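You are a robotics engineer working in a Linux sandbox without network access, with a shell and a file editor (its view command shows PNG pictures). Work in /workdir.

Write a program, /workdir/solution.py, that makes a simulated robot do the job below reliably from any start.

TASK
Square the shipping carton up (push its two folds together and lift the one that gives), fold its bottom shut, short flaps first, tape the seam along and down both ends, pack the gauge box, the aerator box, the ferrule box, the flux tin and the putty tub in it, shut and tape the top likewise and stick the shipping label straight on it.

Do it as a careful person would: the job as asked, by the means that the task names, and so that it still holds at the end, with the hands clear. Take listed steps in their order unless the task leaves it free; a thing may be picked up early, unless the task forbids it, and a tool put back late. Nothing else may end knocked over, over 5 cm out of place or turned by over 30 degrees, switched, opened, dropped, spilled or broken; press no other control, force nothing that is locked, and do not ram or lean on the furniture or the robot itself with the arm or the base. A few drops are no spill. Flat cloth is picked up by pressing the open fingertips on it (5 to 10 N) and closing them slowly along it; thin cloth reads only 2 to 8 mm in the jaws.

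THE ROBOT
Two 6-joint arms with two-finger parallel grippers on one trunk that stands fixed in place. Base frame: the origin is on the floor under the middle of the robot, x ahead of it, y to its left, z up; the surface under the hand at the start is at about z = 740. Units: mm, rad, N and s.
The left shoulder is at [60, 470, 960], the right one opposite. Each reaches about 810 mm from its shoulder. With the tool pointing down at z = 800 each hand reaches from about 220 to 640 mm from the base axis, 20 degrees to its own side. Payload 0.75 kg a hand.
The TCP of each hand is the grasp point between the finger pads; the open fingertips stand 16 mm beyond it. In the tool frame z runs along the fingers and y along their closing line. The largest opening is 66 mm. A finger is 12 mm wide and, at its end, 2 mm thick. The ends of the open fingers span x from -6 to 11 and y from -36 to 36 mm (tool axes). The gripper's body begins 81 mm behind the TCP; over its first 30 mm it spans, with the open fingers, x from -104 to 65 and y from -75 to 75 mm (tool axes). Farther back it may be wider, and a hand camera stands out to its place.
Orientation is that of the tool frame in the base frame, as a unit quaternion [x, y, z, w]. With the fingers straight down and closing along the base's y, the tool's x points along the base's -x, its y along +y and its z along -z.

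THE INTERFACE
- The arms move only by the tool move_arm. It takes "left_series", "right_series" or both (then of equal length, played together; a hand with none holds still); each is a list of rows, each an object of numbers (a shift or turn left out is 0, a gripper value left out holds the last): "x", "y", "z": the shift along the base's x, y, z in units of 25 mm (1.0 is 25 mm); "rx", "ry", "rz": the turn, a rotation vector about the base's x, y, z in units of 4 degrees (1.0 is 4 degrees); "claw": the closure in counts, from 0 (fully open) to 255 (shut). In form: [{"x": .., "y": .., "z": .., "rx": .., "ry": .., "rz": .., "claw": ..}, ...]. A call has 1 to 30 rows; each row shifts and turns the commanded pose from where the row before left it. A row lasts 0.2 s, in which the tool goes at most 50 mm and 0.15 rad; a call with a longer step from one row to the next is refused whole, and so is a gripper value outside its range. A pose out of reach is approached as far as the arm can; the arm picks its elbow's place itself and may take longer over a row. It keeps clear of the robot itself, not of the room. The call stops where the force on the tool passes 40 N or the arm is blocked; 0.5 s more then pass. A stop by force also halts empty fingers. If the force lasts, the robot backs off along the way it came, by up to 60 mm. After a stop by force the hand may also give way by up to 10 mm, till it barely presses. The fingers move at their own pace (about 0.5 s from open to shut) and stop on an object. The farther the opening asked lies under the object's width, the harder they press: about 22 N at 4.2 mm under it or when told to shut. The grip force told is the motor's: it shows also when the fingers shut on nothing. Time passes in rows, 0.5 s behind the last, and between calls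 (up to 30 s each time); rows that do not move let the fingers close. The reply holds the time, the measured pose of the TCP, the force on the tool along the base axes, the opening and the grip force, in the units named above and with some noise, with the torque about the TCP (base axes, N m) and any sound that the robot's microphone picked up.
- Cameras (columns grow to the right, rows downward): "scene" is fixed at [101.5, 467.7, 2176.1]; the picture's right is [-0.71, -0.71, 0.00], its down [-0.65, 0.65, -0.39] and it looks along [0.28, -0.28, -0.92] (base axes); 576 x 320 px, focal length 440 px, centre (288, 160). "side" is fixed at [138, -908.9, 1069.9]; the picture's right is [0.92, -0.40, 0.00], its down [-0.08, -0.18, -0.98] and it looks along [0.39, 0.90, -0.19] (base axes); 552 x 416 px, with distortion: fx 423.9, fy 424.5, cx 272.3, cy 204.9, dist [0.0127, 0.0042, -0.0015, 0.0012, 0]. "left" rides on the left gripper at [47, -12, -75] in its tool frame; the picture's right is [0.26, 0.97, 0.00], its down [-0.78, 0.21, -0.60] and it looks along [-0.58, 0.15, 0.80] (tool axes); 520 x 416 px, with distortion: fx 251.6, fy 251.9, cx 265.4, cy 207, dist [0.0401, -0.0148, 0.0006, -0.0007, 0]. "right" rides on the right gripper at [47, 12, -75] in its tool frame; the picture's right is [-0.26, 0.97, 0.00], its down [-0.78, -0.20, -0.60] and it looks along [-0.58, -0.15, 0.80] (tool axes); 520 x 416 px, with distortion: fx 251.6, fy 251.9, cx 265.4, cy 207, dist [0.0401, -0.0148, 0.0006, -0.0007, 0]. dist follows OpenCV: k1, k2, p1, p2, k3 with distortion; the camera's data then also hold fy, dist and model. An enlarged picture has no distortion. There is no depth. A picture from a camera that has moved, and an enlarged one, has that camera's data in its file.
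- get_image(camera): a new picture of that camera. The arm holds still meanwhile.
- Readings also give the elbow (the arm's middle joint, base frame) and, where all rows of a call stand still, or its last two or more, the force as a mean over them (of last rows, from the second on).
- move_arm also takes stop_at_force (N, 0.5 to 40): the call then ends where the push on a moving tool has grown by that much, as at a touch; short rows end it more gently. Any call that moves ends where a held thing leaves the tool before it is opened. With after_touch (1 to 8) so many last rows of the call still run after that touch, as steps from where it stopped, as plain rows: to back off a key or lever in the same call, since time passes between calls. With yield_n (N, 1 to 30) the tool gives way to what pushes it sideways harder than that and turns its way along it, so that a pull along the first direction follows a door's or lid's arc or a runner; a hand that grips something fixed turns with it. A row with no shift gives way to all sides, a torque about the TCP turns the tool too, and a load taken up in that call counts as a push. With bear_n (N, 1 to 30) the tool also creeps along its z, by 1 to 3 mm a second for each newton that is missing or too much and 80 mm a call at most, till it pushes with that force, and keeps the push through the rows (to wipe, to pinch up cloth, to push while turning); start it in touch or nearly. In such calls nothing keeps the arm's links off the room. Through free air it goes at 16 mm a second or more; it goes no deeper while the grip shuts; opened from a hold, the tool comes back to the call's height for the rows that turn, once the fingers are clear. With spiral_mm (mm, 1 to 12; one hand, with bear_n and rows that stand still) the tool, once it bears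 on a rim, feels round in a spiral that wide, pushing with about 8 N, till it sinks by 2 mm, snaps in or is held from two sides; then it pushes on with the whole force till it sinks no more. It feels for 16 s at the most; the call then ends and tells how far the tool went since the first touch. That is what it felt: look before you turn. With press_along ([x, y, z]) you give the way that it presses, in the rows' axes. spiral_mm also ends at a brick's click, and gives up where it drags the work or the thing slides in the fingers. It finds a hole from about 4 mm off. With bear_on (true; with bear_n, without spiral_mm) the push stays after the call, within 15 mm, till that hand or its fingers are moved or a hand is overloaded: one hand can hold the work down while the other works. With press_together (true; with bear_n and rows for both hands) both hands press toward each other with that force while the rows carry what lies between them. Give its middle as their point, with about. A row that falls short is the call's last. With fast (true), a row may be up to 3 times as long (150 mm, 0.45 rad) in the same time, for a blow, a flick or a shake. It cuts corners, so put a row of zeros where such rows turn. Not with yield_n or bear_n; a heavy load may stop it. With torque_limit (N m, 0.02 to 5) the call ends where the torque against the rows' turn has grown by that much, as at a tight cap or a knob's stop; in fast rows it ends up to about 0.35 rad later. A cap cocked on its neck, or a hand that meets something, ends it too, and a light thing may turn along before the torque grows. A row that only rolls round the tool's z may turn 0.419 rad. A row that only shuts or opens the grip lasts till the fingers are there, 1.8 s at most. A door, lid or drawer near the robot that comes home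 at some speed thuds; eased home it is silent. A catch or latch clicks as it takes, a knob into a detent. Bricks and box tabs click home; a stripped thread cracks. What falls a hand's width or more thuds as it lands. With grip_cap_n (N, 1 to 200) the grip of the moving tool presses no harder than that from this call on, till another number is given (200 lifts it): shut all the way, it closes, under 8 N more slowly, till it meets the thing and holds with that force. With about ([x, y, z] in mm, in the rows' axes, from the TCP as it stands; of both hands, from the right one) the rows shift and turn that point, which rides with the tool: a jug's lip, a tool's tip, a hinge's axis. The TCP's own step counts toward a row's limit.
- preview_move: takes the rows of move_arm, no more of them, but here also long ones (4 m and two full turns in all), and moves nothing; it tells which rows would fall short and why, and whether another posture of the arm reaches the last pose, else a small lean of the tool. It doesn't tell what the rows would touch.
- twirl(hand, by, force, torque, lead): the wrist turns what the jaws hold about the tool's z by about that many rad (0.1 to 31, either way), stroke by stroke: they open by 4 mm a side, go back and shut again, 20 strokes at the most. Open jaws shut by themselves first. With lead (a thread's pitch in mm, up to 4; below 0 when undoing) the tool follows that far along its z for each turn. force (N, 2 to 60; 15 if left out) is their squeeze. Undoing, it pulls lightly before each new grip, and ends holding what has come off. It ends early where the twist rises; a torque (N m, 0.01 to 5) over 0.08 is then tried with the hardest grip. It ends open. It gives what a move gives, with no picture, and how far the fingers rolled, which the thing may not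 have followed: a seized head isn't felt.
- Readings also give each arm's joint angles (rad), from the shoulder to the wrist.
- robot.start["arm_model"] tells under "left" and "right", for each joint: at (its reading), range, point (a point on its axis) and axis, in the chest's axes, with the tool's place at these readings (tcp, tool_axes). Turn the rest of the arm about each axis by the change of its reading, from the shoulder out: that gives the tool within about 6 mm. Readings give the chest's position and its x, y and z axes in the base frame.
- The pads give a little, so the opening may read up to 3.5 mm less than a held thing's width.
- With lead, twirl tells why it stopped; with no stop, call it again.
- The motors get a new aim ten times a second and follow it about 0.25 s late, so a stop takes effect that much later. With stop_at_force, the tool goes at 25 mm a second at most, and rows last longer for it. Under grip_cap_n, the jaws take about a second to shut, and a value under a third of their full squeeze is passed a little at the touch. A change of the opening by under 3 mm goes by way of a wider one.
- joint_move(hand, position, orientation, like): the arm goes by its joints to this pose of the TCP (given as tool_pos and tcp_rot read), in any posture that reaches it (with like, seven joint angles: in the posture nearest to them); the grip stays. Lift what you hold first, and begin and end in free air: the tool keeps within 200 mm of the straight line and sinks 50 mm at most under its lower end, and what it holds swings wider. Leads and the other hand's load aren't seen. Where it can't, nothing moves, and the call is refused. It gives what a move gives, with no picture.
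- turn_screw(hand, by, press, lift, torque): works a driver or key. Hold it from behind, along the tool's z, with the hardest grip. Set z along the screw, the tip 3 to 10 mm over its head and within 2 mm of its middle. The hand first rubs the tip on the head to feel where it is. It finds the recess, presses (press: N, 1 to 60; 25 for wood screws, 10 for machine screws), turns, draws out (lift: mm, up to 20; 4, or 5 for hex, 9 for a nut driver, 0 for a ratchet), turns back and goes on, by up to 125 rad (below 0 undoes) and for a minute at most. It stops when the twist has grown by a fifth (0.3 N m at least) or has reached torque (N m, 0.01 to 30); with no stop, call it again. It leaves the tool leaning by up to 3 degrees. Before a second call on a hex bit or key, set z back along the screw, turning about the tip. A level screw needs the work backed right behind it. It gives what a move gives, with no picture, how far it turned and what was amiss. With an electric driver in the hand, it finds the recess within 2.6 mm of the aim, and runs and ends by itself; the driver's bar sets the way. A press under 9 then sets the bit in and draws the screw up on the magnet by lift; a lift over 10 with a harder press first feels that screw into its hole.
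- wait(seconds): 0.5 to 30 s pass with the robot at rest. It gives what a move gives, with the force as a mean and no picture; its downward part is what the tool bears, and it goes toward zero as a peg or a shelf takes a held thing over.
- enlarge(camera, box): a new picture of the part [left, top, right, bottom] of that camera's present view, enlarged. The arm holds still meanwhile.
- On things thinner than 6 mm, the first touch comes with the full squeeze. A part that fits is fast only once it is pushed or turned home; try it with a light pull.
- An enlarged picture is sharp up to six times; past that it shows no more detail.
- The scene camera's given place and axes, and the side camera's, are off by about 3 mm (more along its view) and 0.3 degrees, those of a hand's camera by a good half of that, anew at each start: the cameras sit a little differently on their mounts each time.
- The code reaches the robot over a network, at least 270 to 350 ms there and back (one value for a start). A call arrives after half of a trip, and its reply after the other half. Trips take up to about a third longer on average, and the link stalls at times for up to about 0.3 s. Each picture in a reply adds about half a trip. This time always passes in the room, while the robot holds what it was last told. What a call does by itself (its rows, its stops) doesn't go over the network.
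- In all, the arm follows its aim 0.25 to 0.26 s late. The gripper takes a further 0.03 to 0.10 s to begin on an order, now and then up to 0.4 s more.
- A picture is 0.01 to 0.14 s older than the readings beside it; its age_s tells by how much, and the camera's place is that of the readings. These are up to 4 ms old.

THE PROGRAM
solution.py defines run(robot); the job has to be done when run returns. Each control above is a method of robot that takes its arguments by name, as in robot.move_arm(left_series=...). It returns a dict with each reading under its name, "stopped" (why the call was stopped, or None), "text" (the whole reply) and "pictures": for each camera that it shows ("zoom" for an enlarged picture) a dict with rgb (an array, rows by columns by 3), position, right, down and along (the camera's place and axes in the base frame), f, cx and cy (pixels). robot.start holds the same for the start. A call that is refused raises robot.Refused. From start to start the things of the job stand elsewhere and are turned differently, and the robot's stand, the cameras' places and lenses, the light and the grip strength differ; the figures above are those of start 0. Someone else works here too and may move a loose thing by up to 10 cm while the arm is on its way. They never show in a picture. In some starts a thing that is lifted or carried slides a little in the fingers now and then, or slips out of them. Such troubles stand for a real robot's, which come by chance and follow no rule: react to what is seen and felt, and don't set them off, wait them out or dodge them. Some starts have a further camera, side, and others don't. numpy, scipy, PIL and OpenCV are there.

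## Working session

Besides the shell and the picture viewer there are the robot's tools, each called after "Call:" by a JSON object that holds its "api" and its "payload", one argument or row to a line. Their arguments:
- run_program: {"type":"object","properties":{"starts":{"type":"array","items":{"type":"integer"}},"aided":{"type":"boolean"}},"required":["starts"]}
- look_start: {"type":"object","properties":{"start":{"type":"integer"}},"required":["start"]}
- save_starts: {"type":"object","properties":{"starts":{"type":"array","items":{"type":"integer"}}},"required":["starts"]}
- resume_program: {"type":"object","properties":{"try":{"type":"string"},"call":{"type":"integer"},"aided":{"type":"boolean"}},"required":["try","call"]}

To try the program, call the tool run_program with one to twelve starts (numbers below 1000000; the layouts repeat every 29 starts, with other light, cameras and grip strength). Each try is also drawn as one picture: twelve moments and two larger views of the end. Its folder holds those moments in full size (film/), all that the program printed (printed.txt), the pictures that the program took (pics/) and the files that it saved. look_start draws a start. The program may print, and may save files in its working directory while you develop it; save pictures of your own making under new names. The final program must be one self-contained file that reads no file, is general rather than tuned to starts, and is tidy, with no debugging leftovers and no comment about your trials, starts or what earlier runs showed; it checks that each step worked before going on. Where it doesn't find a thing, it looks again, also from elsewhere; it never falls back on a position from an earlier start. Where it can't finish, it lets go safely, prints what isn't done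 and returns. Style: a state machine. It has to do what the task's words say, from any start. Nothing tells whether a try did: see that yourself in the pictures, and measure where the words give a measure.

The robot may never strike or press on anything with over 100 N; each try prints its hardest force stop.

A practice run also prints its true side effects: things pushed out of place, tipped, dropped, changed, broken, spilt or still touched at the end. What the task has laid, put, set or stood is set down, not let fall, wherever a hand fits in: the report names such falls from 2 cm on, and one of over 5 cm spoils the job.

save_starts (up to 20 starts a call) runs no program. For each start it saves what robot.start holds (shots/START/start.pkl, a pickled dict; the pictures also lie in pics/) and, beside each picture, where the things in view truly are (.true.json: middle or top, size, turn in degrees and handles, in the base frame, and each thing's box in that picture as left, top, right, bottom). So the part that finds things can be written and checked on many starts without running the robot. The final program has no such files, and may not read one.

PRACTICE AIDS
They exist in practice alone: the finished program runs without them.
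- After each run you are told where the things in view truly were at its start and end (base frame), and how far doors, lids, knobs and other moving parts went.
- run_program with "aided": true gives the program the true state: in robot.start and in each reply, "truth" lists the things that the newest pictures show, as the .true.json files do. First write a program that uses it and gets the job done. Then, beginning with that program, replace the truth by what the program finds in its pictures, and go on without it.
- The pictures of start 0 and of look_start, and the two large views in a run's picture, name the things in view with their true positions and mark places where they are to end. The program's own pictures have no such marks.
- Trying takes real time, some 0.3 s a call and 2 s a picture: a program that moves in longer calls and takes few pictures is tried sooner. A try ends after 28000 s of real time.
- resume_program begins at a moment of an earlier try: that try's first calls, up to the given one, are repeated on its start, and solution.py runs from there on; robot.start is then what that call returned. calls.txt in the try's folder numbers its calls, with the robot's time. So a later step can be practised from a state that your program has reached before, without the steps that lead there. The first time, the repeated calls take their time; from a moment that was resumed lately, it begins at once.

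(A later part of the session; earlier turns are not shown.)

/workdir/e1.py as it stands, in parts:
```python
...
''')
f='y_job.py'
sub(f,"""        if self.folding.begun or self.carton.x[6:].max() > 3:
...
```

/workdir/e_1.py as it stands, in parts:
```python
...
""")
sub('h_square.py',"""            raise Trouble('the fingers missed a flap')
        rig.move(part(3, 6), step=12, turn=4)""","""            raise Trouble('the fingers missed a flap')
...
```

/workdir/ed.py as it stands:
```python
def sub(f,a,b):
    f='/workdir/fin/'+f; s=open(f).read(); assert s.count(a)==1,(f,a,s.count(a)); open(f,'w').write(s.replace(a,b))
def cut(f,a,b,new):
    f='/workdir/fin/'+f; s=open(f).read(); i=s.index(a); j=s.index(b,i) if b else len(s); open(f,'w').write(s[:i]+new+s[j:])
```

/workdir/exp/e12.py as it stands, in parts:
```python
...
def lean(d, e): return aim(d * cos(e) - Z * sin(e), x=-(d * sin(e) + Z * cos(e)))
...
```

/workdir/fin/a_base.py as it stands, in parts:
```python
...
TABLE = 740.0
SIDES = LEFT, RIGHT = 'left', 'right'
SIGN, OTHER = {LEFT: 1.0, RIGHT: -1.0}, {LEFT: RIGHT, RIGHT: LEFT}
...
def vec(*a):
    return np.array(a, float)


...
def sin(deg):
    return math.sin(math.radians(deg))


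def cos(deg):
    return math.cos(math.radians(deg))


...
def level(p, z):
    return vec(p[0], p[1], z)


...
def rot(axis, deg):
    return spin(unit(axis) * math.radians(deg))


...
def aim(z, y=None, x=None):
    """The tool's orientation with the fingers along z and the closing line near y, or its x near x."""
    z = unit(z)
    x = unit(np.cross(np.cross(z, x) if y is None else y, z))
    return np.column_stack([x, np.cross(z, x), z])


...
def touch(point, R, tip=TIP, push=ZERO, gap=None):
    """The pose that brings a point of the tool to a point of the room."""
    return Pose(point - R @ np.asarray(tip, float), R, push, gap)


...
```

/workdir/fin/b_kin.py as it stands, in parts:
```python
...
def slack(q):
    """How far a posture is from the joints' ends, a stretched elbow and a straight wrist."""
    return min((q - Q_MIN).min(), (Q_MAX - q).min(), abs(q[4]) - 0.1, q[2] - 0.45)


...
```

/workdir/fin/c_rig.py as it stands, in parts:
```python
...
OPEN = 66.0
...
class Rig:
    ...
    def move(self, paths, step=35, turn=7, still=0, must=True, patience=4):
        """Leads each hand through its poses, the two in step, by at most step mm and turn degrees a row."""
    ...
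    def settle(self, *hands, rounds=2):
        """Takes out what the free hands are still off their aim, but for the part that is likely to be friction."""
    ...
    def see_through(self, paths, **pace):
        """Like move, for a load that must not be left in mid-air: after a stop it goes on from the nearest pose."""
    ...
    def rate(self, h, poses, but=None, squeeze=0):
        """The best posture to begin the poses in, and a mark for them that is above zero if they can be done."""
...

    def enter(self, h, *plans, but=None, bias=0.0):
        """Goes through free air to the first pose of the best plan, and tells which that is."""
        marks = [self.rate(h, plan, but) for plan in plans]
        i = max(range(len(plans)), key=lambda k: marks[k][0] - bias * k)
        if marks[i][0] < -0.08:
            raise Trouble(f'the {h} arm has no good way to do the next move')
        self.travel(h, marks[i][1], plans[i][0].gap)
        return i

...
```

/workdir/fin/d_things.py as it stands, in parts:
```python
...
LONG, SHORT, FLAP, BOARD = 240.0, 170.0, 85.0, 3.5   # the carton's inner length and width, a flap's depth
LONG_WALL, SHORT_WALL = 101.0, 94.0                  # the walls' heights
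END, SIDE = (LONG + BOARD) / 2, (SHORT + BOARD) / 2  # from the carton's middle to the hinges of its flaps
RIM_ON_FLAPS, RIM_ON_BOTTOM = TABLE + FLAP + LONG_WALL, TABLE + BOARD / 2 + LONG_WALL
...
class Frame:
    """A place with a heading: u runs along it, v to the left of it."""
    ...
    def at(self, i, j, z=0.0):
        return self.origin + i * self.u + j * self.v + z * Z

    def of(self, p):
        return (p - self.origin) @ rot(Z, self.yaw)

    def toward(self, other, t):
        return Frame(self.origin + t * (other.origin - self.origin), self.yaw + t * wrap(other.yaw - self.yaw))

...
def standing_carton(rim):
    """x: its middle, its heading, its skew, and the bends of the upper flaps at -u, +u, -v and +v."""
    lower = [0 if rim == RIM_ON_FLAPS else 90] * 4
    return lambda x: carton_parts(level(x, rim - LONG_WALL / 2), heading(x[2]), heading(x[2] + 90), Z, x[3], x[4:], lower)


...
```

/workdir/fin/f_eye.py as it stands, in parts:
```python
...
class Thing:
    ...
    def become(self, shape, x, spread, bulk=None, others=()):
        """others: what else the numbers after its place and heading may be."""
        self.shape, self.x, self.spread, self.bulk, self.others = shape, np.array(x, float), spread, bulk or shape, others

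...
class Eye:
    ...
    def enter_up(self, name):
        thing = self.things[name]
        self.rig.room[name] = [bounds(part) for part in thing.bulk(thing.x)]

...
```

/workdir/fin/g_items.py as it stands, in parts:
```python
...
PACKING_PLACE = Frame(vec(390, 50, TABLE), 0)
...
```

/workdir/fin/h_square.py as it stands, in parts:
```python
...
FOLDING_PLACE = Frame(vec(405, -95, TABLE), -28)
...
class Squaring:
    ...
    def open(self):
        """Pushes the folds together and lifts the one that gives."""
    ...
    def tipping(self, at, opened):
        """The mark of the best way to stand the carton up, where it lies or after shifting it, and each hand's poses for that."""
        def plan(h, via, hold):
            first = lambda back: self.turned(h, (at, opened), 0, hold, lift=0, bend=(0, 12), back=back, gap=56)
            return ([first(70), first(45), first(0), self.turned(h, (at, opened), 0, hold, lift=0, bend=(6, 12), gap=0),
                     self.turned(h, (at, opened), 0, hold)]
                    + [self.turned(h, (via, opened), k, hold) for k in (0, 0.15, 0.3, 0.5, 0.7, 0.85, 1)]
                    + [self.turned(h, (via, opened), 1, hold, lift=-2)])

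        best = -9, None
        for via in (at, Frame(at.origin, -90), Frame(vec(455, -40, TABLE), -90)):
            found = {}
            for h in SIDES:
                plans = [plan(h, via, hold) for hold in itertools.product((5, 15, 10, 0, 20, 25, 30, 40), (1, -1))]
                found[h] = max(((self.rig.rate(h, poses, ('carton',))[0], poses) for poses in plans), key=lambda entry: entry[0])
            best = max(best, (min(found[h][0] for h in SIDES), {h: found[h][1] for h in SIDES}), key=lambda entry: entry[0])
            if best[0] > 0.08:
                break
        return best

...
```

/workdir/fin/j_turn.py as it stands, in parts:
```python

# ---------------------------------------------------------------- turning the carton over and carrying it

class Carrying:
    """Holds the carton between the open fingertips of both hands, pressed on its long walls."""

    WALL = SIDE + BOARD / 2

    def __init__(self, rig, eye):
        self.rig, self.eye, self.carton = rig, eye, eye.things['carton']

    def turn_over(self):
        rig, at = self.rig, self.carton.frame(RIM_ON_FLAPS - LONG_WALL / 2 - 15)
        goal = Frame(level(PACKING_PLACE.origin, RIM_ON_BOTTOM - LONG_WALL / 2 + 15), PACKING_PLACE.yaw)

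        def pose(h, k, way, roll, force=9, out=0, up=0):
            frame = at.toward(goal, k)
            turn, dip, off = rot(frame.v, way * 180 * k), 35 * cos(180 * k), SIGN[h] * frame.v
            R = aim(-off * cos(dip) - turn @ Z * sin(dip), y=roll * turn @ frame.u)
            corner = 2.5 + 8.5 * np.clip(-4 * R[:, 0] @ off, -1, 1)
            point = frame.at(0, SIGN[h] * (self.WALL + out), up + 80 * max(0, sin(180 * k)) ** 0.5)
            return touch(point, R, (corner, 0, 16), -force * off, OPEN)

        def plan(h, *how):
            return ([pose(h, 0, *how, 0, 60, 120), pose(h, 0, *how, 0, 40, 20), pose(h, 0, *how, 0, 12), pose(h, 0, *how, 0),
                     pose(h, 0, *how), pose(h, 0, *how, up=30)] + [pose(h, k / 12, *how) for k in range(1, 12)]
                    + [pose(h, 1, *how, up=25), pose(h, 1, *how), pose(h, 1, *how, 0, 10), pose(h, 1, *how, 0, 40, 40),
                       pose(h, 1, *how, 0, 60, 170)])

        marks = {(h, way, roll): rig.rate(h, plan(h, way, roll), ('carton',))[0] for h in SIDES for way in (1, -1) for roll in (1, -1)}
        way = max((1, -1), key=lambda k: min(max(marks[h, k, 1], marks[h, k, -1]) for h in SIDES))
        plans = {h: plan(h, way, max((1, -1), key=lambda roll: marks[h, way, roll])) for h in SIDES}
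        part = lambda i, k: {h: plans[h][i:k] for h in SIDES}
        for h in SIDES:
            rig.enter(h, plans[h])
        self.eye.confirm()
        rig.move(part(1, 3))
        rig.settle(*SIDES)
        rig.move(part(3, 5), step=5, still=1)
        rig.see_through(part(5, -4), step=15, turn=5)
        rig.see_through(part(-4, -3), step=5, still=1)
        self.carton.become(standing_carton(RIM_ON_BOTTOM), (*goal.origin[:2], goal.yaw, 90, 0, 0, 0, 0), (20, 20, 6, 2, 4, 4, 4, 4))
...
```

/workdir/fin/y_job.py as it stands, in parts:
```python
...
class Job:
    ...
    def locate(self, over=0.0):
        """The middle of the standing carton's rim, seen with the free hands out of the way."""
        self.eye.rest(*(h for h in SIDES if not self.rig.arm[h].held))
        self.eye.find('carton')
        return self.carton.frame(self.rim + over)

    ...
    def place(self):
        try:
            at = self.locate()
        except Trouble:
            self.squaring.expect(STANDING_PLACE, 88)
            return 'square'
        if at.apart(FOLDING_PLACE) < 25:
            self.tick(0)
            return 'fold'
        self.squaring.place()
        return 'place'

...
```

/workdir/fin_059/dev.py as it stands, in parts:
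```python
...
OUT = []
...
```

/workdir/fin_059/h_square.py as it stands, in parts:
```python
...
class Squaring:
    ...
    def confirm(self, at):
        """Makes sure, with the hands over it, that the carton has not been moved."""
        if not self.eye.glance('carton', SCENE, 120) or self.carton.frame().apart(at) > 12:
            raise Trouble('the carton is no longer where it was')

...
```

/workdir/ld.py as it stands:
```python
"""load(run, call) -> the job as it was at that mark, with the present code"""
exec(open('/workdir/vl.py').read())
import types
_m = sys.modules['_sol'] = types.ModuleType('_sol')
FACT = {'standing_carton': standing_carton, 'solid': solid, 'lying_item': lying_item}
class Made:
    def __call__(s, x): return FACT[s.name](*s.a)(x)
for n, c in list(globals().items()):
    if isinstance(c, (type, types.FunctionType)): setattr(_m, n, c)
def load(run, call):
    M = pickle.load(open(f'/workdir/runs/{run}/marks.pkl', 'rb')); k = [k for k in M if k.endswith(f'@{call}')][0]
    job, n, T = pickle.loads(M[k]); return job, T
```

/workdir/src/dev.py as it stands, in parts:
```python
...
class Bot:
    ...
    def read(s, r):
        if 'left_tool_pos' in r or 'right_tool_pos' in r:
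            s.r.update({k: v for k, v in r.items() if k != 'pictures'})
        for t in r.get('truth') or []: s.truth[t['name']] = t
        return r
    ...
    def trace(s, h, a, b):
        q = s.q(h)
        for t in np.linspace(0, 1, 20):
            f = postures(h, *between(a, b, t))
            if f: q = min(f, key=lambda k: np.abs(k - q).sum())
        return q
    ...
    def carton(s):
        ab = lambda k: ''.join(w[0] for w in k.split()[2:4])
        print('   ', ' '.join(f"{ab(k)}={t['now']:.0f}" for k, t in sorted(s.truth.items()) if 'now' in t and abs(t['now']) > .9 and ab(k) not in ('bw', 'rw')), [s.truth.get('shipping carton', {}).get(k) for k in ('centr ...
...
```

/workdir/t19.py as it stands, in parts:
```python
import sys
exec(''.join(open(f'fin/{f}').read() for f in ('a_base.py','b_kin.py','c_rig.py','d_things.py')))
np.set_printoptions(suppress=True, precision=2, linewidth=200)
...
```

```bash
cd /workdir && cat > t70.py <<'E'
exec(open('ld.py').read())
job,T=load('069_start149',468); rig=job.rig; self=job.carrying
print(job.carton.x.round(), {k:v.x.round() for k,v in job.eye.things.items()})
def mk(at, dip0=35, yawfirst=False):
    goal = Frame(level(PACKING_PLACE.origin, RIM_ON_BOTTOM - LONG_WALL / 2 + 15), PACKING_PLACE.yaw)
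    def pose(h, k, way, roll, force=9, out=0, up=0):
        frame = at.toward(goal, k)
        turn, dip, off = rot(frame.v, way * 180 * k), dip0 * cos(180 * k), SIGN[h] * frame.v
        R = aim(-off * cos(dip) - turn @ Z * sin(dip), y=roll * turn @ frame.u)
        corner = 2.5 + 8.5 * np.clip(-4 * R[:, 0] @ off, -1, 1)
        point = frame.at(0, SIGN[h] * (self.WALL + out), up + 80 * max(0, sin(180 * k)) ** 0.5)
        return touch(point, R, (corner, 0, 16), -force * off, OPEN)
    def plan(h, *how):
        return ([pose(h, 0, *how, 0, 60, 120), pose(h, 0, *how, 0, 40, 20), pose(h, 0, *how, 0, 12), pose(h, 0, *how, 0),
                 pose(h, 0, *how), pose(h, 0, *how, up=30)] + [pose(h, k / 12, *how) for k in range(1, 12)]
                + [pose(h, 1, *how, up=25), pose(h, 1, *how), pose(h, 1, *how, 0, 10), pose(h, 1, *how, 0, 40, 40),
                   pose(h, 1, *how, 0, 60, 170)])
    return plan
z=RIM_ON_FLAPS - LONG_WALL / 2 - 15
plan=mk(job.carton.frame(z))
for h in SIDES:
  for way in (1,-1):
    for roll in (1,-1):
        P=plan(h,way,roll); m,q=rig.rate(h,P,('carton',)); W=trace(h,P,q)
        i=int(np.argmin([slack(k) for k in W]))
        print(h,way,roll,round(m,3),round(rig.rate(h,P)[0],3),i,len(W),W[i].round(2), np.abs(np.diff(W,axis=0)).max().round(2))
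for x,y in ((391,-50),(357,-61),(405,-95),(380,-60),(420,-55)):
  row=[]
  for yaw in (-15,-20,-25,-30,-33,-36,-40,-45):
    plan=mk(Frame(vec(x,y,z),yaw))
    marks = {(h, way, roll): rig.rate(h, plan(h, way, roll), ('carton',))[0] for h in SIDES for way in (1, -1) for roll in (1, -1)}
    way = max((1, -1), key=lambda k: min(max(marks[h, k, 1], marks[h, k, -1]) for h in SIDES))
    row.append('%d:%+d %.2f/%.2f'%(yaw,way,*[max(marks[h,way,1],marks[h,way,-1]) for h in SIDES]))
  print(x,y,' | '.join(row))
E
time python3 t70.py
```

```text
[391. -50. -35.  90.  88.  84.  90.  88.] {'carton': array([391., -50., -35.,  90.,  88.,  84.,  90.,  88.]), 'signboard': array([725.,  16., -10.]), 'gun': array([ 402., -519.,   10.]), 'label': array([ 763., -384.,   18.]), 'gauge box': array([466., 467.,  91.,   0.]), 'aerator box': array([628., 425.,  90.,   0.]), 'ferrule box': array([317., 347.,  58.,   0.]), 'flux tin': array([386., 392.,  -0.,   0.]), 'putty tub': array([561., 394.,  -0.,   0.])}
left 1 1 0.111 0.111 0 40 [ 0.5  0.9  0.6  1.   1.7 -1.6] 0.19
left 1 -1 0.019 0.019 13 40 [ 0.5  1.   0.9 -2.  -1.8 -1.1] 0.19
left -1 1 0.036 0.036 0 40 [ 0.5  0.9  0.6 -2.2 -1.7  1.5] 0.22
left -1 -1 0.132 0.132 0 40 [0.4 0.9 0.6 1.  1.7 1.5] 0.22
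right 1 1 -0.229 -0.229 0 40 [ 0.8 -0.3  2.5 -1.8 -0.1 -1.5] 1.04
right 1 -1 -0.242 -0.242 0 40 [ 0.8 -0.3  2.5  1.2  0.1 -1.3] 1.1
right -1 1 -0.445 -0.445 11 40 [ 1.   0.1  2.4  3.5  0.6 -0.8] 1.04
right -1 -1 -0.309 -0.309 0 40 [ 0.8 -0.3  2.5 -1.9 -0.1  1.8] 1.1
391 -50 -15:-1 0.27/0.27 | -20:-1 0.26/0.24 | -25:+1 0.20/0.20 | -30:+1 0.19/0.16 | -33:+1 0.16/0.08 | -36:-1 0.05/-0.50 | -40:-1 -0.20/-0.83 | -45:-1 -0.20/0.07
357 -61 -15:-1 0.27/0.27 | -20:+1 0.20/0.20 | -25:+1 0.20/0.20 | -30:+1 0.20/0.09 | -33:+1 0.19/-0.38 | -36:-1 0.25/-0.04 | -40:-1 0.09/-0.08 | -45:-1 -0.20/0.09
405 -95 -15:-1 0.26/0.27 | -20:-1 0.26/0.27 | -25:-1 0.23/0.22 | -30:-1 0.08/0.11 | -33:-1 -0.20/0.12 | -36:-1 -0.20/0.08 | -40:-1 -0.20/-0.47 | -45:-1 -0.20/-0.72
380 -60 -15:-1 0.27/0.27 | -20:-1 0.26/0.23 | -25:+1 0.20/0.20 | -30:+1 0.19/0.15 | -33:+1 0.18/0.07 | -36:-1 0.13/-0.61 | -40:-1 -0.20/-0.83 | -45:-1 -0.20/0.06
420 -55 -15:-1 0.26/0.27 | -20:-1 0.26/0.27 | -25:+1 0.19/0.20 | -30:-1 0.14/0.12 | -33:-1 -0.20/0.08 | -36:-1 -0.20/0.04 | -40:-1 -0.20/-0.28 | -45:-1 -0.20/0.01
real	0m2.879s
user	0m2.744s
sys	0m0.048s
```

```bash
cd /workdir && cat > t71.py <<'E'
exec(open('t70.py').read().split("z=RIM_ON")[0].replace("dip0 * cos(180 * k)","(dip0 if k<.5 else 35) * cos(180 * k)"))
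z=RIM_ON_FLAPS - LONG_WALL / 2 - 15
for x,y in ((391,-50),(357,-61),(405,-95),(420,-55),(440,-130),(360,-130),(450,-20)):
 for d in (35,45,52,25,18):
  row=[]
  for yaw in (-10,-25,-30,-33,-36,-40,-45,-50):
    plan=mk(Frame(vec(x,y,z),yaw),d)
    marks = {(h, way, roll): rig.rate(h, plan(h, way, roll), ('carton',))[0] for h in SIDES for way in (1, -1) for roll in (1, -1)}
    way = max((1, -1), key=lambda k: min(max(marks[h, k, 1], marks[h, k, -1]) for h in SIDES))
    row.append('%d:%5.2f/%5.2f'%(yaw,*[max(marks[h,way,1],marks[h,way,-1]) for h in SIDES]))
  print(x,y,d,' | '.join(row))
E
time python3 t71.py
```

```text
[391. -50. -35.  90.  88.  84.  90.  88.] {'carton': array([391., -50., -35.,  90.,  88.,  84.,  90.,  88.]), 'signboard': array([725.,  16., -10.]), 'gun': array([ 402., -519.,   10.]), 'label': array([ 763., -384.,   18.]), 'gauge box': array([466., 467.,  91.,   0.]), 'aerator box': array([628., 425.,  90.,   0.]), 'ferrule box': array([317., 347.,  58.,   0.]), 'flux tin': array([386., 392.,  -0.,   0.]), 'putty tub': array([561., 394.,  -0.,   0.])}
391 -50 35 -10: 0.27/ 0.27 | -25: 0.20/ 0.20 | -30: 0.19/ 0.16 | -33: 0.16/ 0.08 | -36: 0.05/-0.50 | -40:-0.20/-0.83 | -45:-0.20/ 0.07 | -50:-0.20/ 0.09
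391 -50 45 -10: 0.27/ 0.25 | -25: 0.20/ 0.16 | -30: 0.17/ 0.07 | -33: 0.09/ 0.01 | -36:-0.05/-0.66 | -40:-0.22/-0.44 | -45:-0.20/ 0.02 | -50:-0.20/ 0.07
391 -50 52 -10: 0.20/ 0.21 | -25: 0.20/ 0.15 | -30: 0.09/ 0.07 | -33:-0.20/ 0.02 | -36:-0.21/-0.02 | -40:-0.20/-0.04 | -45:-0.20/ 0.02 | -50:-0.20/ 0.05
391 -50 25 -10: 0.26/ 0.27 | -25: 0.26/ 0.23 | -30: 0.22/ 0.11 | -33: 0.16/ 0.11 | -36: 0.10/ 0.09 | -40:-0.20/ 0.08 | -45:-0.20/ 0.10 | -50:-0.20/ 0.09
391 -50 18 -10: 0.26/ 0.26 | -25: 0.25/ 0.25 | -30: 0.17/ 0.15 | -33: 0.12/ 0.11 | -36: 0.05/ 0.11 | -40:-0.20/ 0.11 | -45:-0.21/ 0.10 | -50:-0.21/ 0.10
357 -61 35 -10: 0.27/ 0.27 | -25: 0.20/ 0.20 | -30: 0.20/ 0.09 | -33: 0.19/-0.38 | -36: 0.25/-0.04 | -40: 0.09/-0.08 | -45:-0.20/ 0.09 | -50:-0.20/ 0.09
357 -61 45 -10: 0.27/ 0.24 | -25: 0.20/ 0.13 | -30: 0.20/ 0.04 | -33: 0.20/-0.55 | -36: 0.26/-0.24 | -40: 0.03/-0.29 | -45:-0.20/ 0.05 | -50:-0.20/ 0.08
357 -61 52 -10: 0.20/ 0.21 | -25: 0.20/ 0.11 | -30: 0.20/ 0.03 | -33: 0.16/-0.03 | -36: 0.03/-0.07 | -40:-0.04/-0.02 | -45:-0.20/ 0.03 | -50:-0.20/ 0.07
357 -61 25 -10: 0.26/ 0.27 | -25: 0.26/ 0.17 | -30: 0.26/ 0.11 | -33: 0.24/ 0.09 | -36: 0.19/ 0.07 | -40: 0.11/ 0.09 | -45:-0.20/ 0.10 | -50:-0.20/ 0.09
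357 -61 18 -10: 0.26/ 0.26 | -25: 0.26/ 0.25 | -30: 0.24/ 0.11 | -33: 0.20/ 0.11 | -36: 0.15/ 0.11 | -40: 0.06/ 0.10 | -45:-0.20/ 0.10 | -50:-0.21/ 0.09
405 -95 35 -10: 0.26/ 0.27 | -25: 0.23/ 0.22 | -30: 0.08/ 0.11 | -33:-0.20/ 0.12 | -36:-0.20/ 0.08 | -40:-0.20/-0.47 | -45:-0.20/-0.72 | -50:-0.20/ 0.07
405 -95 45 -10: 0.27/ 0.27 | -25: 0.11/ 0.21 | -30:-0.13/ 0.01 | -33:-0.21/ 0.11 | -36:-0.21/ 0.05 | -40:-0.22/-0.67 | -45:-0.22/-0.64 | -50:-0.20/ 0.03
405 -95 52 -10: 0.20/ 0.21 | -25:-0.21/ 0.21 | -30:-0.20/-0.13 | -33:-0.21/ 0.09 | -36:-0.21/ 0.04 | -40:-0.21/-0.04 | -45:-0.20/-0.06 | -50:-0.20/ 0.02
405 -95 25 -10: 0.26/ 0.27 | -25: 0.19/ 0.26 | -30: 0.08/ 0.21 | -33:-0.20/ 0.11 | -36:-0.20/ 0.11 | -40:-0.20/ 0.09 | -45:-0.20/ 0.08 | -50:-0.20/ 0.10
405 -95 18 -10: 0.26/ 0.26 | -25: 0.14/ 0.26 | -30: 0.04/ 0.26 | -33:-0.20/ 0.20 | -36:-0.21/ 0.11 | -40:-0.21/ 0.11 | -45:-0.21/ 0.11 | -50:-0.21/ 0.10
420 -55 35 -10: 0.27/ 0.27 | -25: 0.19/ 0.20 | -30: 0.14/ 0.12 | -33:-0.20/ 0.08 | -36:-0.20/ 0.04 | -40:-0.20/-0.28 | -45:-0.20/ 0.01 | -50:-0.20/ 0.10
420 -55 45 -10: 0.27/ 0.27 | -25: 0.15/ 0.20 | -30:-0.20/ 0.12 | -33:-0.21/ 0.06 | -36:-0.22/-0.04 | -40:-0.22/-1.62 | -45:-0.22/-0.20 | -50:-0.20/ 0.04
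420 -55 52 -10: 0.20/ 0.21 | -25: 0.01/ 0.19 | -30:-0.21/ 0.12 | -33:-0.21/ 0.07 | -36:-0.21/ 0.03 | -40:-0.21/-0.01 | -45:-0.20/ 0.01 | -50:-0.20/ 0.04
420 -55 25 -10: 0.26/ 0.26 | -25: 0.21/ 0.26 | -30: 0.11/ 0.15 | -33:-0.20/ 0.11 | -36:-0.20/ 0.11 | -40:-0.20/ 0.09 | -45:-0.20/ 0.10 | -50:-0.20/ 0.10
420 -55 18 -10: 0.26/ 0.26 | -25: 0.17/ 0.26 | -30: 0.07/ 0.23 | -33:-0.09/ 0.14 | -36:-0.22/ 0.11 | -40:-0.21/ 0.11 | -45:-0.21/ 0.11 | -50:-0.21/ 0.10
440 -130 35 -10: 0.26/ 0.27 | -25:-0.20/ 0.27 | -30:-0.20/ 0.23 | -33:-0.20/ 0.13 | -36:-0.20/ 0.12 | -40:-0.20/ 0.10 | -45:-0.22/-0.31 | -50:-0.20/-0.64
440 -130 45 -10: 0.26/ 0.27 | -25:-0.20/ 0.20 | -30:-0.20/ 0.05 | -33:-0.20/ 0.03 | -36:-0.20/ 0.01 | -40:-0.22/ 0.08 | -45:-0.22/-0.48 | -50:-0.22/-0.50
440 -130 52 -10: 0.27/ 0.27 | -25:-0.20/-0.08 | -30:-0.21/ 0.21 | -33:-0.20/-0.04 | -36:-0.21/ 0.13 | -40:-0.21/ 0.06 | -45:-0.22/-0.03 | -50:-0.20/-0.08
440 -130 25 -10: 0.26/ 0.26 | -25:-0.20/ 0.26 | -30:-0.20/ 0.26 | -33:-0.20/ 0.26 | -36:-0.20/ 0.19 | -40:-0.20/ 0.12 | -45:-0.20/ 0.09 | -50:-0.20/ 0.08
440 -130 18 -10: 0.22/ 0.26 | -25:-0.21/ 0.26 | -30:-0.21/ 0.26 | -33:-0.21/ 0.26 | -36:-0.21/ 0.25 | -40:-0.21/ 0.15 | -45:-0.20/ 0.11 | -50:-0.20/ 0.11
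360 -130 35 -10: 0.26/ 0.27 | -25: 0.26/ 0.20 | -30: 0.15/ 0.18 | -33: 0.12/ 0.12 | -36:-0.20/ 0.07 | -40:-0.22/-0.78 | -45:-0.20/-0.00 | -50:-0.20/ 0.08
360 -130 45 -10: 0.27/ 0.28 | -25: 0.19/ 0.21 | -30: 0.02/ 0.17 | -33:-0.04/-0.20 | -36:-0.20/-0.18 | -40:-0.20/-0.43 | -45:-0.20/-0.64 | -50:-0.20/ 0.06
360 -130 52 -10: 0.20/ 0.21 | -25: 0.10/ 0.21 | -30:-0.21/ 0.12 | -33:-0.21/ 0.07 | -36:-0.21/ 0.01 | -40:-0.21/-0.49 | -45:-0.20/-0.18 | -50:-0.20/ 0.03
360 -130 25 -10: 0.26/ 0.27 | -25: 0.24/ 0.26 | -30: 0.15/ 0.19 | -33: 0.09/ 0.11 | -36:-0.19/ 0.09 | -40:-0.20/ 0.03 | -45:-0.20/ 0.07 | -50:-0.20/ 0.08
360 -130 18 -10: 0.26/ 0.26 | -25: 0.20/ 0.25 | -30: 0.11/ 0.19 | -33: 0.05/ 0.15 | -36:-0.06/ 0.07 | -40:-0.21/ 0.06 | -45:-0.21/ 0.06 | -50:-0.21/ 0.07
450 -20 35 -10: 0.26/ 0.27 | -25: 0.16/ 0.20 | -30:-0.20/ 0.10 | -33:-0.20/ 0.07 | -36:-0.20/ 0.03 | -40:-0.20/-0.29 | -45:-0.20/ 0.01 | -50:-0.20/ 0.08
450 -20 45 -10: 0.27/ 0.25 | -25: 0.08/ 0.19 | -30:-0.21/ 0.10 | -33:-0.20/-0.06 | -36:-0.22/ 0.01 | -40:-0.22/-0.07 | -45:-0.20/-0.15 | -50:-0.20/ 0.04
450 -20 52 -10: 0.20/ 0.21 | -25:-0.21/ 0.21 | -30:-0.21/ 0.14 | -33:-0.21/ 0.10 | -36:-0.21/ 0.07 | -40:-0.22/ 0.05 | -45:-0.20/ 0.02 | -50:-0.20/ 0.05
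450 -20 25 -10: 0.26/ 0.26 | -25: 0.17/ 0.26 | -30:-0.09/ 0.15 | -33:-0.20/ 0.11 | -36:-0.20/ 0.11 | -40:-0.20/ 0.09 | -45:-0.20/ 0.09 | -50:-0.20/ 0.10
450 -20 18 -10: 0.26/ 0.26 | -25: 0.12/ 0.26 | -30:-0.01/ 0.23 | -33:-0.22/ 0.14 | -36:-0.21/ 0.11 | -40:-0.21/ 0.11 | -45:-0.21/ 0.11 | -50:-0.21/ 0.10
real	0m17.012s
user	0m16.932s
sys	0m0.040s
```

```bash
cd /workdir && grep -h "no longer where\|was moved\|keep its place" runs/06[0-9]*/log.txt | cut -c1-110 | sort | uniq -c | sort -rn | head -20; grep -h "^## carry >" runs/069*/log.txt | cut -c1-100 | head -30; grep "MARK carry" runs/069_start156/log.txt
```

```text
     18 ## TROUBLE pack the ferrule box does not keep its place bb=90 bt=-57 fb=90 ft=-60 lb=90 lw=88 rb=90 [[395.0, -
      1 ## TROUBLE take_label the label does not keep its place bb=90 bt=90 fb=90 ft=90 lb=90 lt=96 lw=88 rb=90 rt=90 
      1 ## TROUBLE square the carton is no longer where it was lw=94 [[477.0, -153.0, 742.0], -91.0, 0]
      1 ## TROUBLE pack the gauge box does not keep its place bb=90 bt=-59 fb=90 ft=-60 lb=94 lw=89 rb=93 [[390.0, -38
      1 ## TROUBLE pack the carton is no longer where it was bb=90 bt=-60 fb=90 ft=-59 lb=90 lw=88 rb=90 [[398.0, -42.
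      1 ## TROUBLE lay_label the carton is no longer where it was bb=90 bt=90 fb=90 ft=90 lb=90 lt=96 lw=88 rb=90 rt=9
      1 ## TROUBLE lay_label the carton is no longer where it was bb=90 bt=90 fb=90 ft=90 lb=90 lt=95 lw=88 rb=90 rt=9
## carry > carry cpu1m169 08:13 [405, -95, -28, 92, 0, 1, -15, -15] bb=90 bt=-14 fb=90 ft=-12 lb=90 
## carry > fold cpu0m169 08:13 [403, -95, -28, 92, 0, 1, -11, -14] bb=90 bt=-14 fb=90 ft=-12 lb=90 l
## carry > carry cpu1m164 08:21 [405, -95, -28, 92, 1, 1, -15, -15] bb=90 bt=-12 fb=90 ft=-12 lb=90 
## carry > fold cpu0m164 08:21 [406, -95, -28, 92, 1, 1, -13, -12] bb=90 bt=-12 fb=90 ft=-12 lb=90 l
## carry > carry cpu1m171 08:08 [405, -95, -28, 92, -1, 1, -15, -15] bb=90 bt=-10 fb=90 ft=-12 lb=90
## carry > fold cpu0m171 08:09 [403, -95, -28, 92, 1, 2, -12, -9] bb=90 bt=-10 fb=90 ft=-12 lb=90 lw
## carry > carry cpu1m170 08:09 [405, -95, -28, 92, 1, 0, -15, -15] bb=90 bt=-10 fb=90 ft=-11 lb=90 
## carry > fold cpu0m170 08:09 [405, -96, -28, 92, 1, 1, -11, -10] bb=90 bt=-10 fb=90 ft=-11 lb=90 l
## carry > carry cpu1m168 08:13 [405, -95, -28, 92, 1, 1, -15, -15] bb=90 bt=-12 fb=90 ft=-11 lb=90 
## carry > fold cpu0m168 08:13 [404, -96, -28, 92, -2, 1, -11, -11] bb=90 bt=-12 fb=90 ft=-11 lb=90 
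## carry > carry cpu1m173 08:11 [405, -95, -28, 92, 0, 0, -15, -15] bb=90 bt=-15 fb=90 ft=-12 lb=90 
## carry > fold cpu0m173 08:11 [402, -95, -28, 91, -2, 0, -12, -14] bb=90 bt=-15 fb=90 ft=-12 lb=90 
## carry > carry cpu1m165 08:10 [405, -95, -28, 92, 1, 2, -15, -15] bb=90 bt=-11 fb=90 ft=-13 lb=90 
## carry > fold cpu0m165 08:11 [402, -98, -28, 91, 1, 1, -11, -11] bb=90 bt=-11 fb=90 ft=-13 lb=90 l
## carry > carry cpu1m173 08:11 [405, -95, -28, 92, 0, 1, -15, -15] bb=90 bt=-13 fb=90 ft=-11 lb=90 
## carry > fold cpu0m173 08:12 [401, -96, -28, 92, 6, 1, -12, -12] bb=90 bt=-13 fb=90 ft=-11 lb=90 l
## carry > carry cpu1m173 08:10 [405, -95, -28, 92, 1, 1, -15, -15] bb=90 bt=-10 fb=90 ft=-9 lb=90 l
## carry > fold cpu0m173 08:11 [406, -93, -28, 92, 0, 1, -10, -8] bb=90 bt=-10 fb=90 ft=-9 lb=90 lw=
## MARK carry@540
## MARK carry@556
```

```bash
cd /workdir && cat > e_10.py <<'E'
from ed import *
open('fin/j_turn.py','w').write('''

# ---------------------------------------------------------------- turning the carton over and carrying it

TURNING_PLACE = Frame(vec(385, -55, TABLE), -18)


class Carrying:
    """Holds the carton between the open fingertips of both hands, pressed on its long walls."""

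    WALL = SIDE + BOARD / 2

    def __init__(self, rig, eye):
        self.rig, self.eye, self.carton = rig, eye, eye.things['carton']

    def turning(self):
        """Each hand's poses for turning the carton over from where it stands, or None if the arms cannot do it there."""
        at = self.carton.frame(RIM_ON_FLAPS - LONG_WALL / 2 - 15)
        goal = Frame(level(PACKING_PLACE.origin, RIM_ON_BOTTOM - LONG_WALL / 2 + 15), PACKING_PLACE.yaw)

        def pose(h, k, slant, way, roll, force=9, out=0, up=0):
            frame = at.toward(goal, k)
            turn, dip, off = rot(frame.v, way * 180 * k), (slant if k < 0.5 else 35) * cos(180 * k), SIGN[h] * frame.v
            R = aim(-off * cos(dip) - turn @ Z * sin(dip), y=roll * turn @ frame.u)
            corner = 2.5 + 8.5 * np.clip(-4 * R[:, 0] @ off, -1, 1)
            point = frame.at(0, SIGN[h] * (self.WALL + out), up + 80 * max(0, sin(180 * k)) ** 0.5)
            return touch(point, R, (corner, 0, 16), -force * off, OPEN)

        def plan(h, *how):
            return ([pose(h, 0, *how, 0, 38, 120), pose(h, 0, *how, 0, 28, 20), pose(h, 0, *how, 0, 12), pose(h, 0, *how, 0),
                     pose(h, 0, *how), pose(h, 0, *how, up=30)] + [pose(h, k / 12, *how) for k in range(1, 12)]
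                    + [pose(h, 1, *how, up=25), pose(h, 1, *how), pose(h, 1, *how, 0, 10), pose(h, 1, *how, 0, 40, 40),
                       pose(h, 1, *how, 0, 60, 170)])

        for slant in (35, 26):
            mark, plans = max((self.rig.pair({h: [plan(h, slant, way, roll) for roll in (1, -1)] for h in SIDES}, ('carton',))
                               for way in (1, -1)), key=lambda entry: entry[0])
            if mark > 0.05:
                return plans
        return None

    def turn_over(self, plans):
        rig, part = self.rig, lambda i, k: {h: plans[h][i:k] for h in SIDES}
        for h in SIDES:
            rig.enter(h, plans[h])
        self.eye.confirm()
        rig.move(part(1, 3))
        rig.settle(*SIDES)
        rig.move(part(3, 5), step=5, still=1)
        rig.see_through(part(5, -4), step=15, turn=5)
        rig.see_through(part(-4, -3), step=5, still=1)
        self.carton.become(standing_carton(RIM_ON_BOTTOM), (*PACKING_PLACE.origin[:2], PACKING_PLACE.yaw, 90, 0, 0, 0, 0),
                           (20, 20, 6, 2, 4, 4, 4, 4))
        self.eye.enter_up('carton')
        rig.move(part(-3, None), step=15)

    def carry(self, goal, height):
        """Takes the standing carton to a place; long flaps that hang outward are pushed up first."""
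        rig, at = self.rig, self.carton.frame(height)
        splayed = self.carton.x[6:].min() < -35
        way_in = ((0, 0, 100, 150), (0, 0, 90, 62)) if splayed else ((0, 0, 50, 150), (0, 0, 50, 80))

        def poses(h, along, dip, steps):
            def pose(k, force=0, out=0, up=0):
                frame = at.toward(Frame(level(goal.origin, height), goal.yaw), k)
                off = SIGN[h] * frame.v
                return touch(frame.at(along, SIGN[h] * (self.WALL + out), up), lean(-off, dip), (-6, 0, 16), -force * off, OPEN)
            return [pose(*step) for step in steps]

        def plans(h, along):
            return [poses(h, along, dip, (*way_in, (0,), (1,), (1, 0, 60, 150))) for dip in self.DIPS]

        def both(*steps):
            return {h: poses(h, along, dips[h], steps) for h in SIDES}

        along = max((0, -35, -70), key=lambda k: min(rig.pair({h: plans(h, k) for h in SIDES})[0], 0.01))
        dips = {h: self.DIPS[rig.enter(h, *plans(h, along), bias=0.08)] for h in SIDES}
        self.eye.confirm()
        if splayed:
            rig.move(both(way_in[1]))
            rig.move(both((0, 0, 45, 70), (0, 3, 20, 90), (0, 6, -4, 100)), step=10, still=5)
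            self.carton.x[6:] = -15
        rig.move(both((0, 0, 50, 80), (0, 0, 30, 10), (0, 0, 12)), step=15)
        rig.settle(*SIDES, rounds=1)
        rig.move(both((0,), (0, 11)), step=5, still=1)
        rig.see_through(both((0, 11, 0, 10), (1, 11, 0, 10), (1, 11, 0, -3)), step=12, turn=4, still=1)
        self.carton.x[:3] = *goal.origin[:2], goal.yaw
        self.eye.enter_up('carton')
        rig.move(both((1, 0, 10), (1, 0, 55, 40), (1, 0, 60, 150)), step=15)
'''.replace("    WALL = SIDE + BOARD / 2\n","    WALL = SIDE + BOARD / 2\n    DIPS = (32, 22)   # of the fingers while they carry it\n"))
sub('c_rig.py','''    def enter(self, h, *plans''','''    def pair(self, plans, but=None):
        """The mark of the worse-off arm, and each arm's best among its plans."""
        best = {h: max(((self.rate(h, plan, but)[0], plan) for plan in plans[h]), key=lambda entry: entry[0]) for h in SIDES}
        return min(best[h][0] for h in SIDES), {h: best[h][1] for h in SIDES}

    def enter(self, h, *plans''')
cut('h_square.py',"            found = {}\n","            if best[0] > 0.08","""            holds = list(itertools.product((5, 15, 10, 0, 20, 25, 30, 40), (1, -1)))
            found = self.rig.pair({h: [plan(h, via, hold) for hold in holds] for h in SIDES}, ('carton',))
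            best = max(best, found, key=lambda entry: entry[0])
""")
sub('y_job.py','''            self.locate()
            self.carrying.turn_over()
''','''            self.locate()
            plans = self.carrying.turning()
            if not plans:
                self.carrying.carry(TURNING_PLACE, self.rim - 40)
                return 'turn'
            self.carrying.turn_over(plans)
''')
E
python3 e_10.py && cat > t72.py <<'E'
exec(open('ld.py').read())
job,T=load('069_start149',468); rig=job.rig; self=job.carrying
class Stop(Exception): pass
def enter(h,*plans,but=None,bias=0):
    marks=[rig.rate(h,p,but)[0] for p in plans]; i=max(range(len(plans)),key=lambda k:marks[k]-bias*k); OUT.append('%d:%.2f'%(i,marks[i])); 
    if h==LEFT: OUT.append('a%d'%round(job.carton.frame().of(plans[i][2].p)[0]))
    return i
rig.enter=enter
def conf(): raise Stop
job.eye.confirm=conf
for x,y in ((391,-50),(357,-61),(405,-95),(420,-55),(440,-130),(360,-130),(450,-20)):
  row=[]
  for yaw in (-20,-28,-33,-36,-40,-45,-50):
    job.carton.x[:3]=x,y,yaw; OUT=[]
    if self.turning(): row.append('ok'); continue
    try: self.carry(TURNING_PLACE,RIM_ON_FLAPS-40)
    except Stop: row.append(' '.join(OUT))
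  print(x,y,' | '.join(row))
for x,y,yaw in ((390,50,0),(400,40,3),(380,60,-4)):
  job.carton.x[:]=x,y,yaw,90,0,0,-58,-58;OUT=[]
  try: self.carry(FOLDING_PLACE,RIM_ON_BOTTOM-40)
  except Stop: print(OUT)
E
time python3 t72.py
```

```text
391 -50 ok | ok | ok | ok | 0:0.03 a-35 0:0.03 | 0:0.10 a-70 0:0.10 | 0:-0.22 a-70 0:0.10
357 -61 ok | ok | ok | ok | ok | 1:0.06 a-35 0:0.08 | 0:0.06 a-70 0:0.10
405 -95 ok | ok | 0:0.12 a-35 0:0.11 | 0:0.23 a-70 1:0.00 | 1:0.13 a-70 0:0.04 | 0:-0.22 a-70 0:0.10 | 0:-0.22 a-70 0:0.10
420 -55 ok | ok | 0:0.17 a-35 0:0.04 | 1:0.04 a-35 1:0.02 | 0:0.11 a-70 0:0.04 | 0:-0.22 a-70 0:0.09 | 0:-0.22 a-70 0:0.10
440 -130 ok | 0:0.23 a-70 0:0.25 | 1:0.07 a-70 0:0.16 | 0:-0.22 a-70 0:0.03 | 0:-0.22 a-70 0:-0.05 | 0:-0.22 a-70 0:0.03 | 0:-0.22 a-70 0:0.09
360 -130 ok | ok | ok | 0:0.23 a-70 0:0.02 | 0:0.23 a-70 0:0.08 | 1:0.02 a-70 0:0.10 | 0:-0.22 a-70 0:0.10
450 -20 ok | ok | 1:0.08 a-35 0:0.04 | 0:0.19 a-70 1:0.03 | 1:-0.14 a-70 0:0.03 | 0:-0.22 a0 0:0.01 | 0:-0.22 a0 0:0.06
['0:0.06', 'a0', '0:0.12']
['0:0.06', 'a0', '0:0.12']
['0:0.06', 'a0', '0:0.13']
real	0m5.926s
user	0m5.881s
sys	0m0.036s
```

```bash
cd /workdir && cat t68.py; python3 t68.py 069 | cut -c1-220
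```

```text
import re,glob,sys,numpy as np
V=lambda s:np.array(s.split(),float)
for d in sorted(glob.glob('runs/'+sys.argv[1]+'*')):
    L=open(d+'/log.txt').read().split('\n'); last={}; on=0; out=''
    for l in L:
        if l.startswith('== '): n=int(l.split()[1])
        if l.startswith('## MARK'): st=l.split()[2]
        if l.startswith('## spot carton True'): x=V(re.search(r'\[(.*?)\]',l)[1]); u=np.array([np.cos(np.radians(x[2])),np.sin(np.radians(x[2])),0])
        m=re.match(r'   ([lr]) p\[(.*?)\] miss\[(.*?)\].*F\[(.*?)\] push\[(.*?)\] w(\S+)',l)
        if m and st.startswith('square'):
            last[m[1]]=[V(m[i]) for i in (2,3,4,5)]
            if m[1]=='r':
                p,ms,F,pu=last['r']; lp=last['l'][0] if 'l' in last else p
                if round(pu[2])==-20: out=f"{d[-3:]} {n} x3={x[3]:.0f} Lrel={(lp[:2]-x[:2])@u[:2]:.0f} Lmiss={last['l'][1]@u:.0f} d={(p-lp)@u:.0f} z={p[2]-740:.0f} miss {ms@u:.0f},{ms[2]:.0f} F {F@u:.0f},{F[2]:.0f}"; p0=p
                elif out and round(pu[2]) in(-16,-10): out+=f" | {(p-p0)@u:.0f} z={p[2]-740:.0f} miss {ms@u:.0f},{ms[2]:.0f} F {F@u:.0f},{F[2]:.0f}"
        if out and (l.startswith('## square >') or l.startswith('## TROUBLE')):
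            t=re.search(r'lw=(\d+).*\[\[(\S+), (\S+),',l); print(out,'=> lw',t[1],'slid',round((np.array([float(t[2]),float(t[3])])-x[:2])@u[:2])); out=''
122 145 x3=25 Lrel=-138 Lmiss=7 d=237 z=158 miss 4,1 F 9,20 | -38 z=155 miss 5,0 F 5,16 | -102 z=112 miss -17,0 F 6,12 => lw 91 slid -15
134 209 x3=23 Lrel=-147 Lmiss=16 d=301 z=134 miss -52,25 F 3,1 => lw 47 slid -31
134 256 x3=20 Lrel=-141 Lmiss=11 d=268 z=147 miss -24,12 F 20,20 | -44 z=128 miss -18,27 F 6,5 => lw 92 slid -121
134 362 x3=18 Lrel=-144 Lmiss=13 d=260 z=145 miss -14,14 F 15,17 | -26 z=137 miss -26,19 F -1,-2 | -52 z=129 miss -0,27 F -7,-3 => lw 20 slid -133
134 413 x3=19 Lrel=-142 Lmiss=11 d=260 z=151 miss -15,8 F 18,23 | -46 z=155 miss -7,1 F 8,17 | -135 z=111 miss -3,1 F 11,12 => lw 89 slid -20
142 160 x3=22 Lrel=-135 Lmiss=4 d=241 z=157 miss 1,2 F 8,24 | -42 z=155 miss 6,0 F 3,16 | -80 z=114 miss -42,-2 F -9,-2 | -112 z=114 miss -10,-2 F 11,11 => lw 94 slid -7
145 178 x3=22 Lrel=-140 Lmiss=9 d=235 z=160 miss 7,-1 F 8,20 | -38 z=156 miss 8,-0 F -3,16 | -111 z=114 miss -6,-2 F 12,12 => lw 88 slid -24
146 175 x3=22 Lrel=-146 Lmiss=15 d=287 z=133 miss -37,26 F 23,13 => lw 11 slid -2
146 193 x3=12 Lrel=-138 Lmiss=7 d=274 z=146 miss -31,13 F 23,23 => lw 15 slid -11
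146 209 x3=16 Lrel=-140 Lmiss=8 d=253 z=153 miss -8,5 F 12,22 | -41 z=157 miss -5,-1 F 9,20 | -100 z=111 miss -32,2 F -9,0 | -122 z=113 miss -10,-1 F 12,8 => lw 94 slid -11
149 177 x3=22 Lrel=-135 Lmiss=4 d=266 z=150 miss -24,9 F 20,22 | -47 z=132 miss -15,23 F -1,-5 | -139 z=105 miss -9,7 F 0,2 => lw 2 slid -211
149 278 x3=26 Lrel=-140 Lmiss=8 d=238 z=159 miss 8,-0 F 6,22 | -38 z=156 miss 8,-1 F 3,18 | -109 z=113 miss -5,-1 F 9,13 => lw 89 slid -9
150 210 x3=25 Lrel=-137 Lmiss=6 d=243 z=156 miss 2,3 F 8,20 | -40 z=154 miss 4,1 F 6,17 | -114 z=110 miss -8,2 F 13,11 => lw 90 slid -9
153 188 x3=27 Lrel=-137 Lmiss=6 d=247 z=153 miss -7,6 F 13,24 | -37 z=155 miss -7,1 F 9,21 | -127 z=111 miss -3,2 F 12,14 => lw 86 slid -14
154 198 x3=25 Lrel=-138 Lmiss=7 d=244 z=154 miss 2,5 F 7,21 | -40 z=154 miss 4,2 F 5,18 | -90 z=110 miss -32,3 F -9,0 | -112 z=111 miss -10,2 F 11,7 => lw 94 slid -11
155 200 x3=23 Lrel=-146 Lmiss=15 d=249 z=154 miss -2,5 F 11,23 | -38 z=156 miss -1,-0 F 11,21 | -100 z=110 miss -25,2 F -10,2 | -116 z=111 miss -10,1 F 13,9 => lw 94 slid -24
156 206 x3=23 Lrel=-139 Lmiss=8 d=257 z=151 miss -13,8 F 19,23 | -47 z=154 miss -5,2 F 9,17 | -137 z=112 miss 0,0 F 10,12 => lw 86 slid -24
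157 186 x3=25 Lrel=-138 Lmiss=7 d=260 z=153 miss -17,6 F 15,24 | -49 z=156 miss -6,-1 F 10,19 | -130 z=93 miss -11,19 F 11,2 => lw 24 slid -234
```

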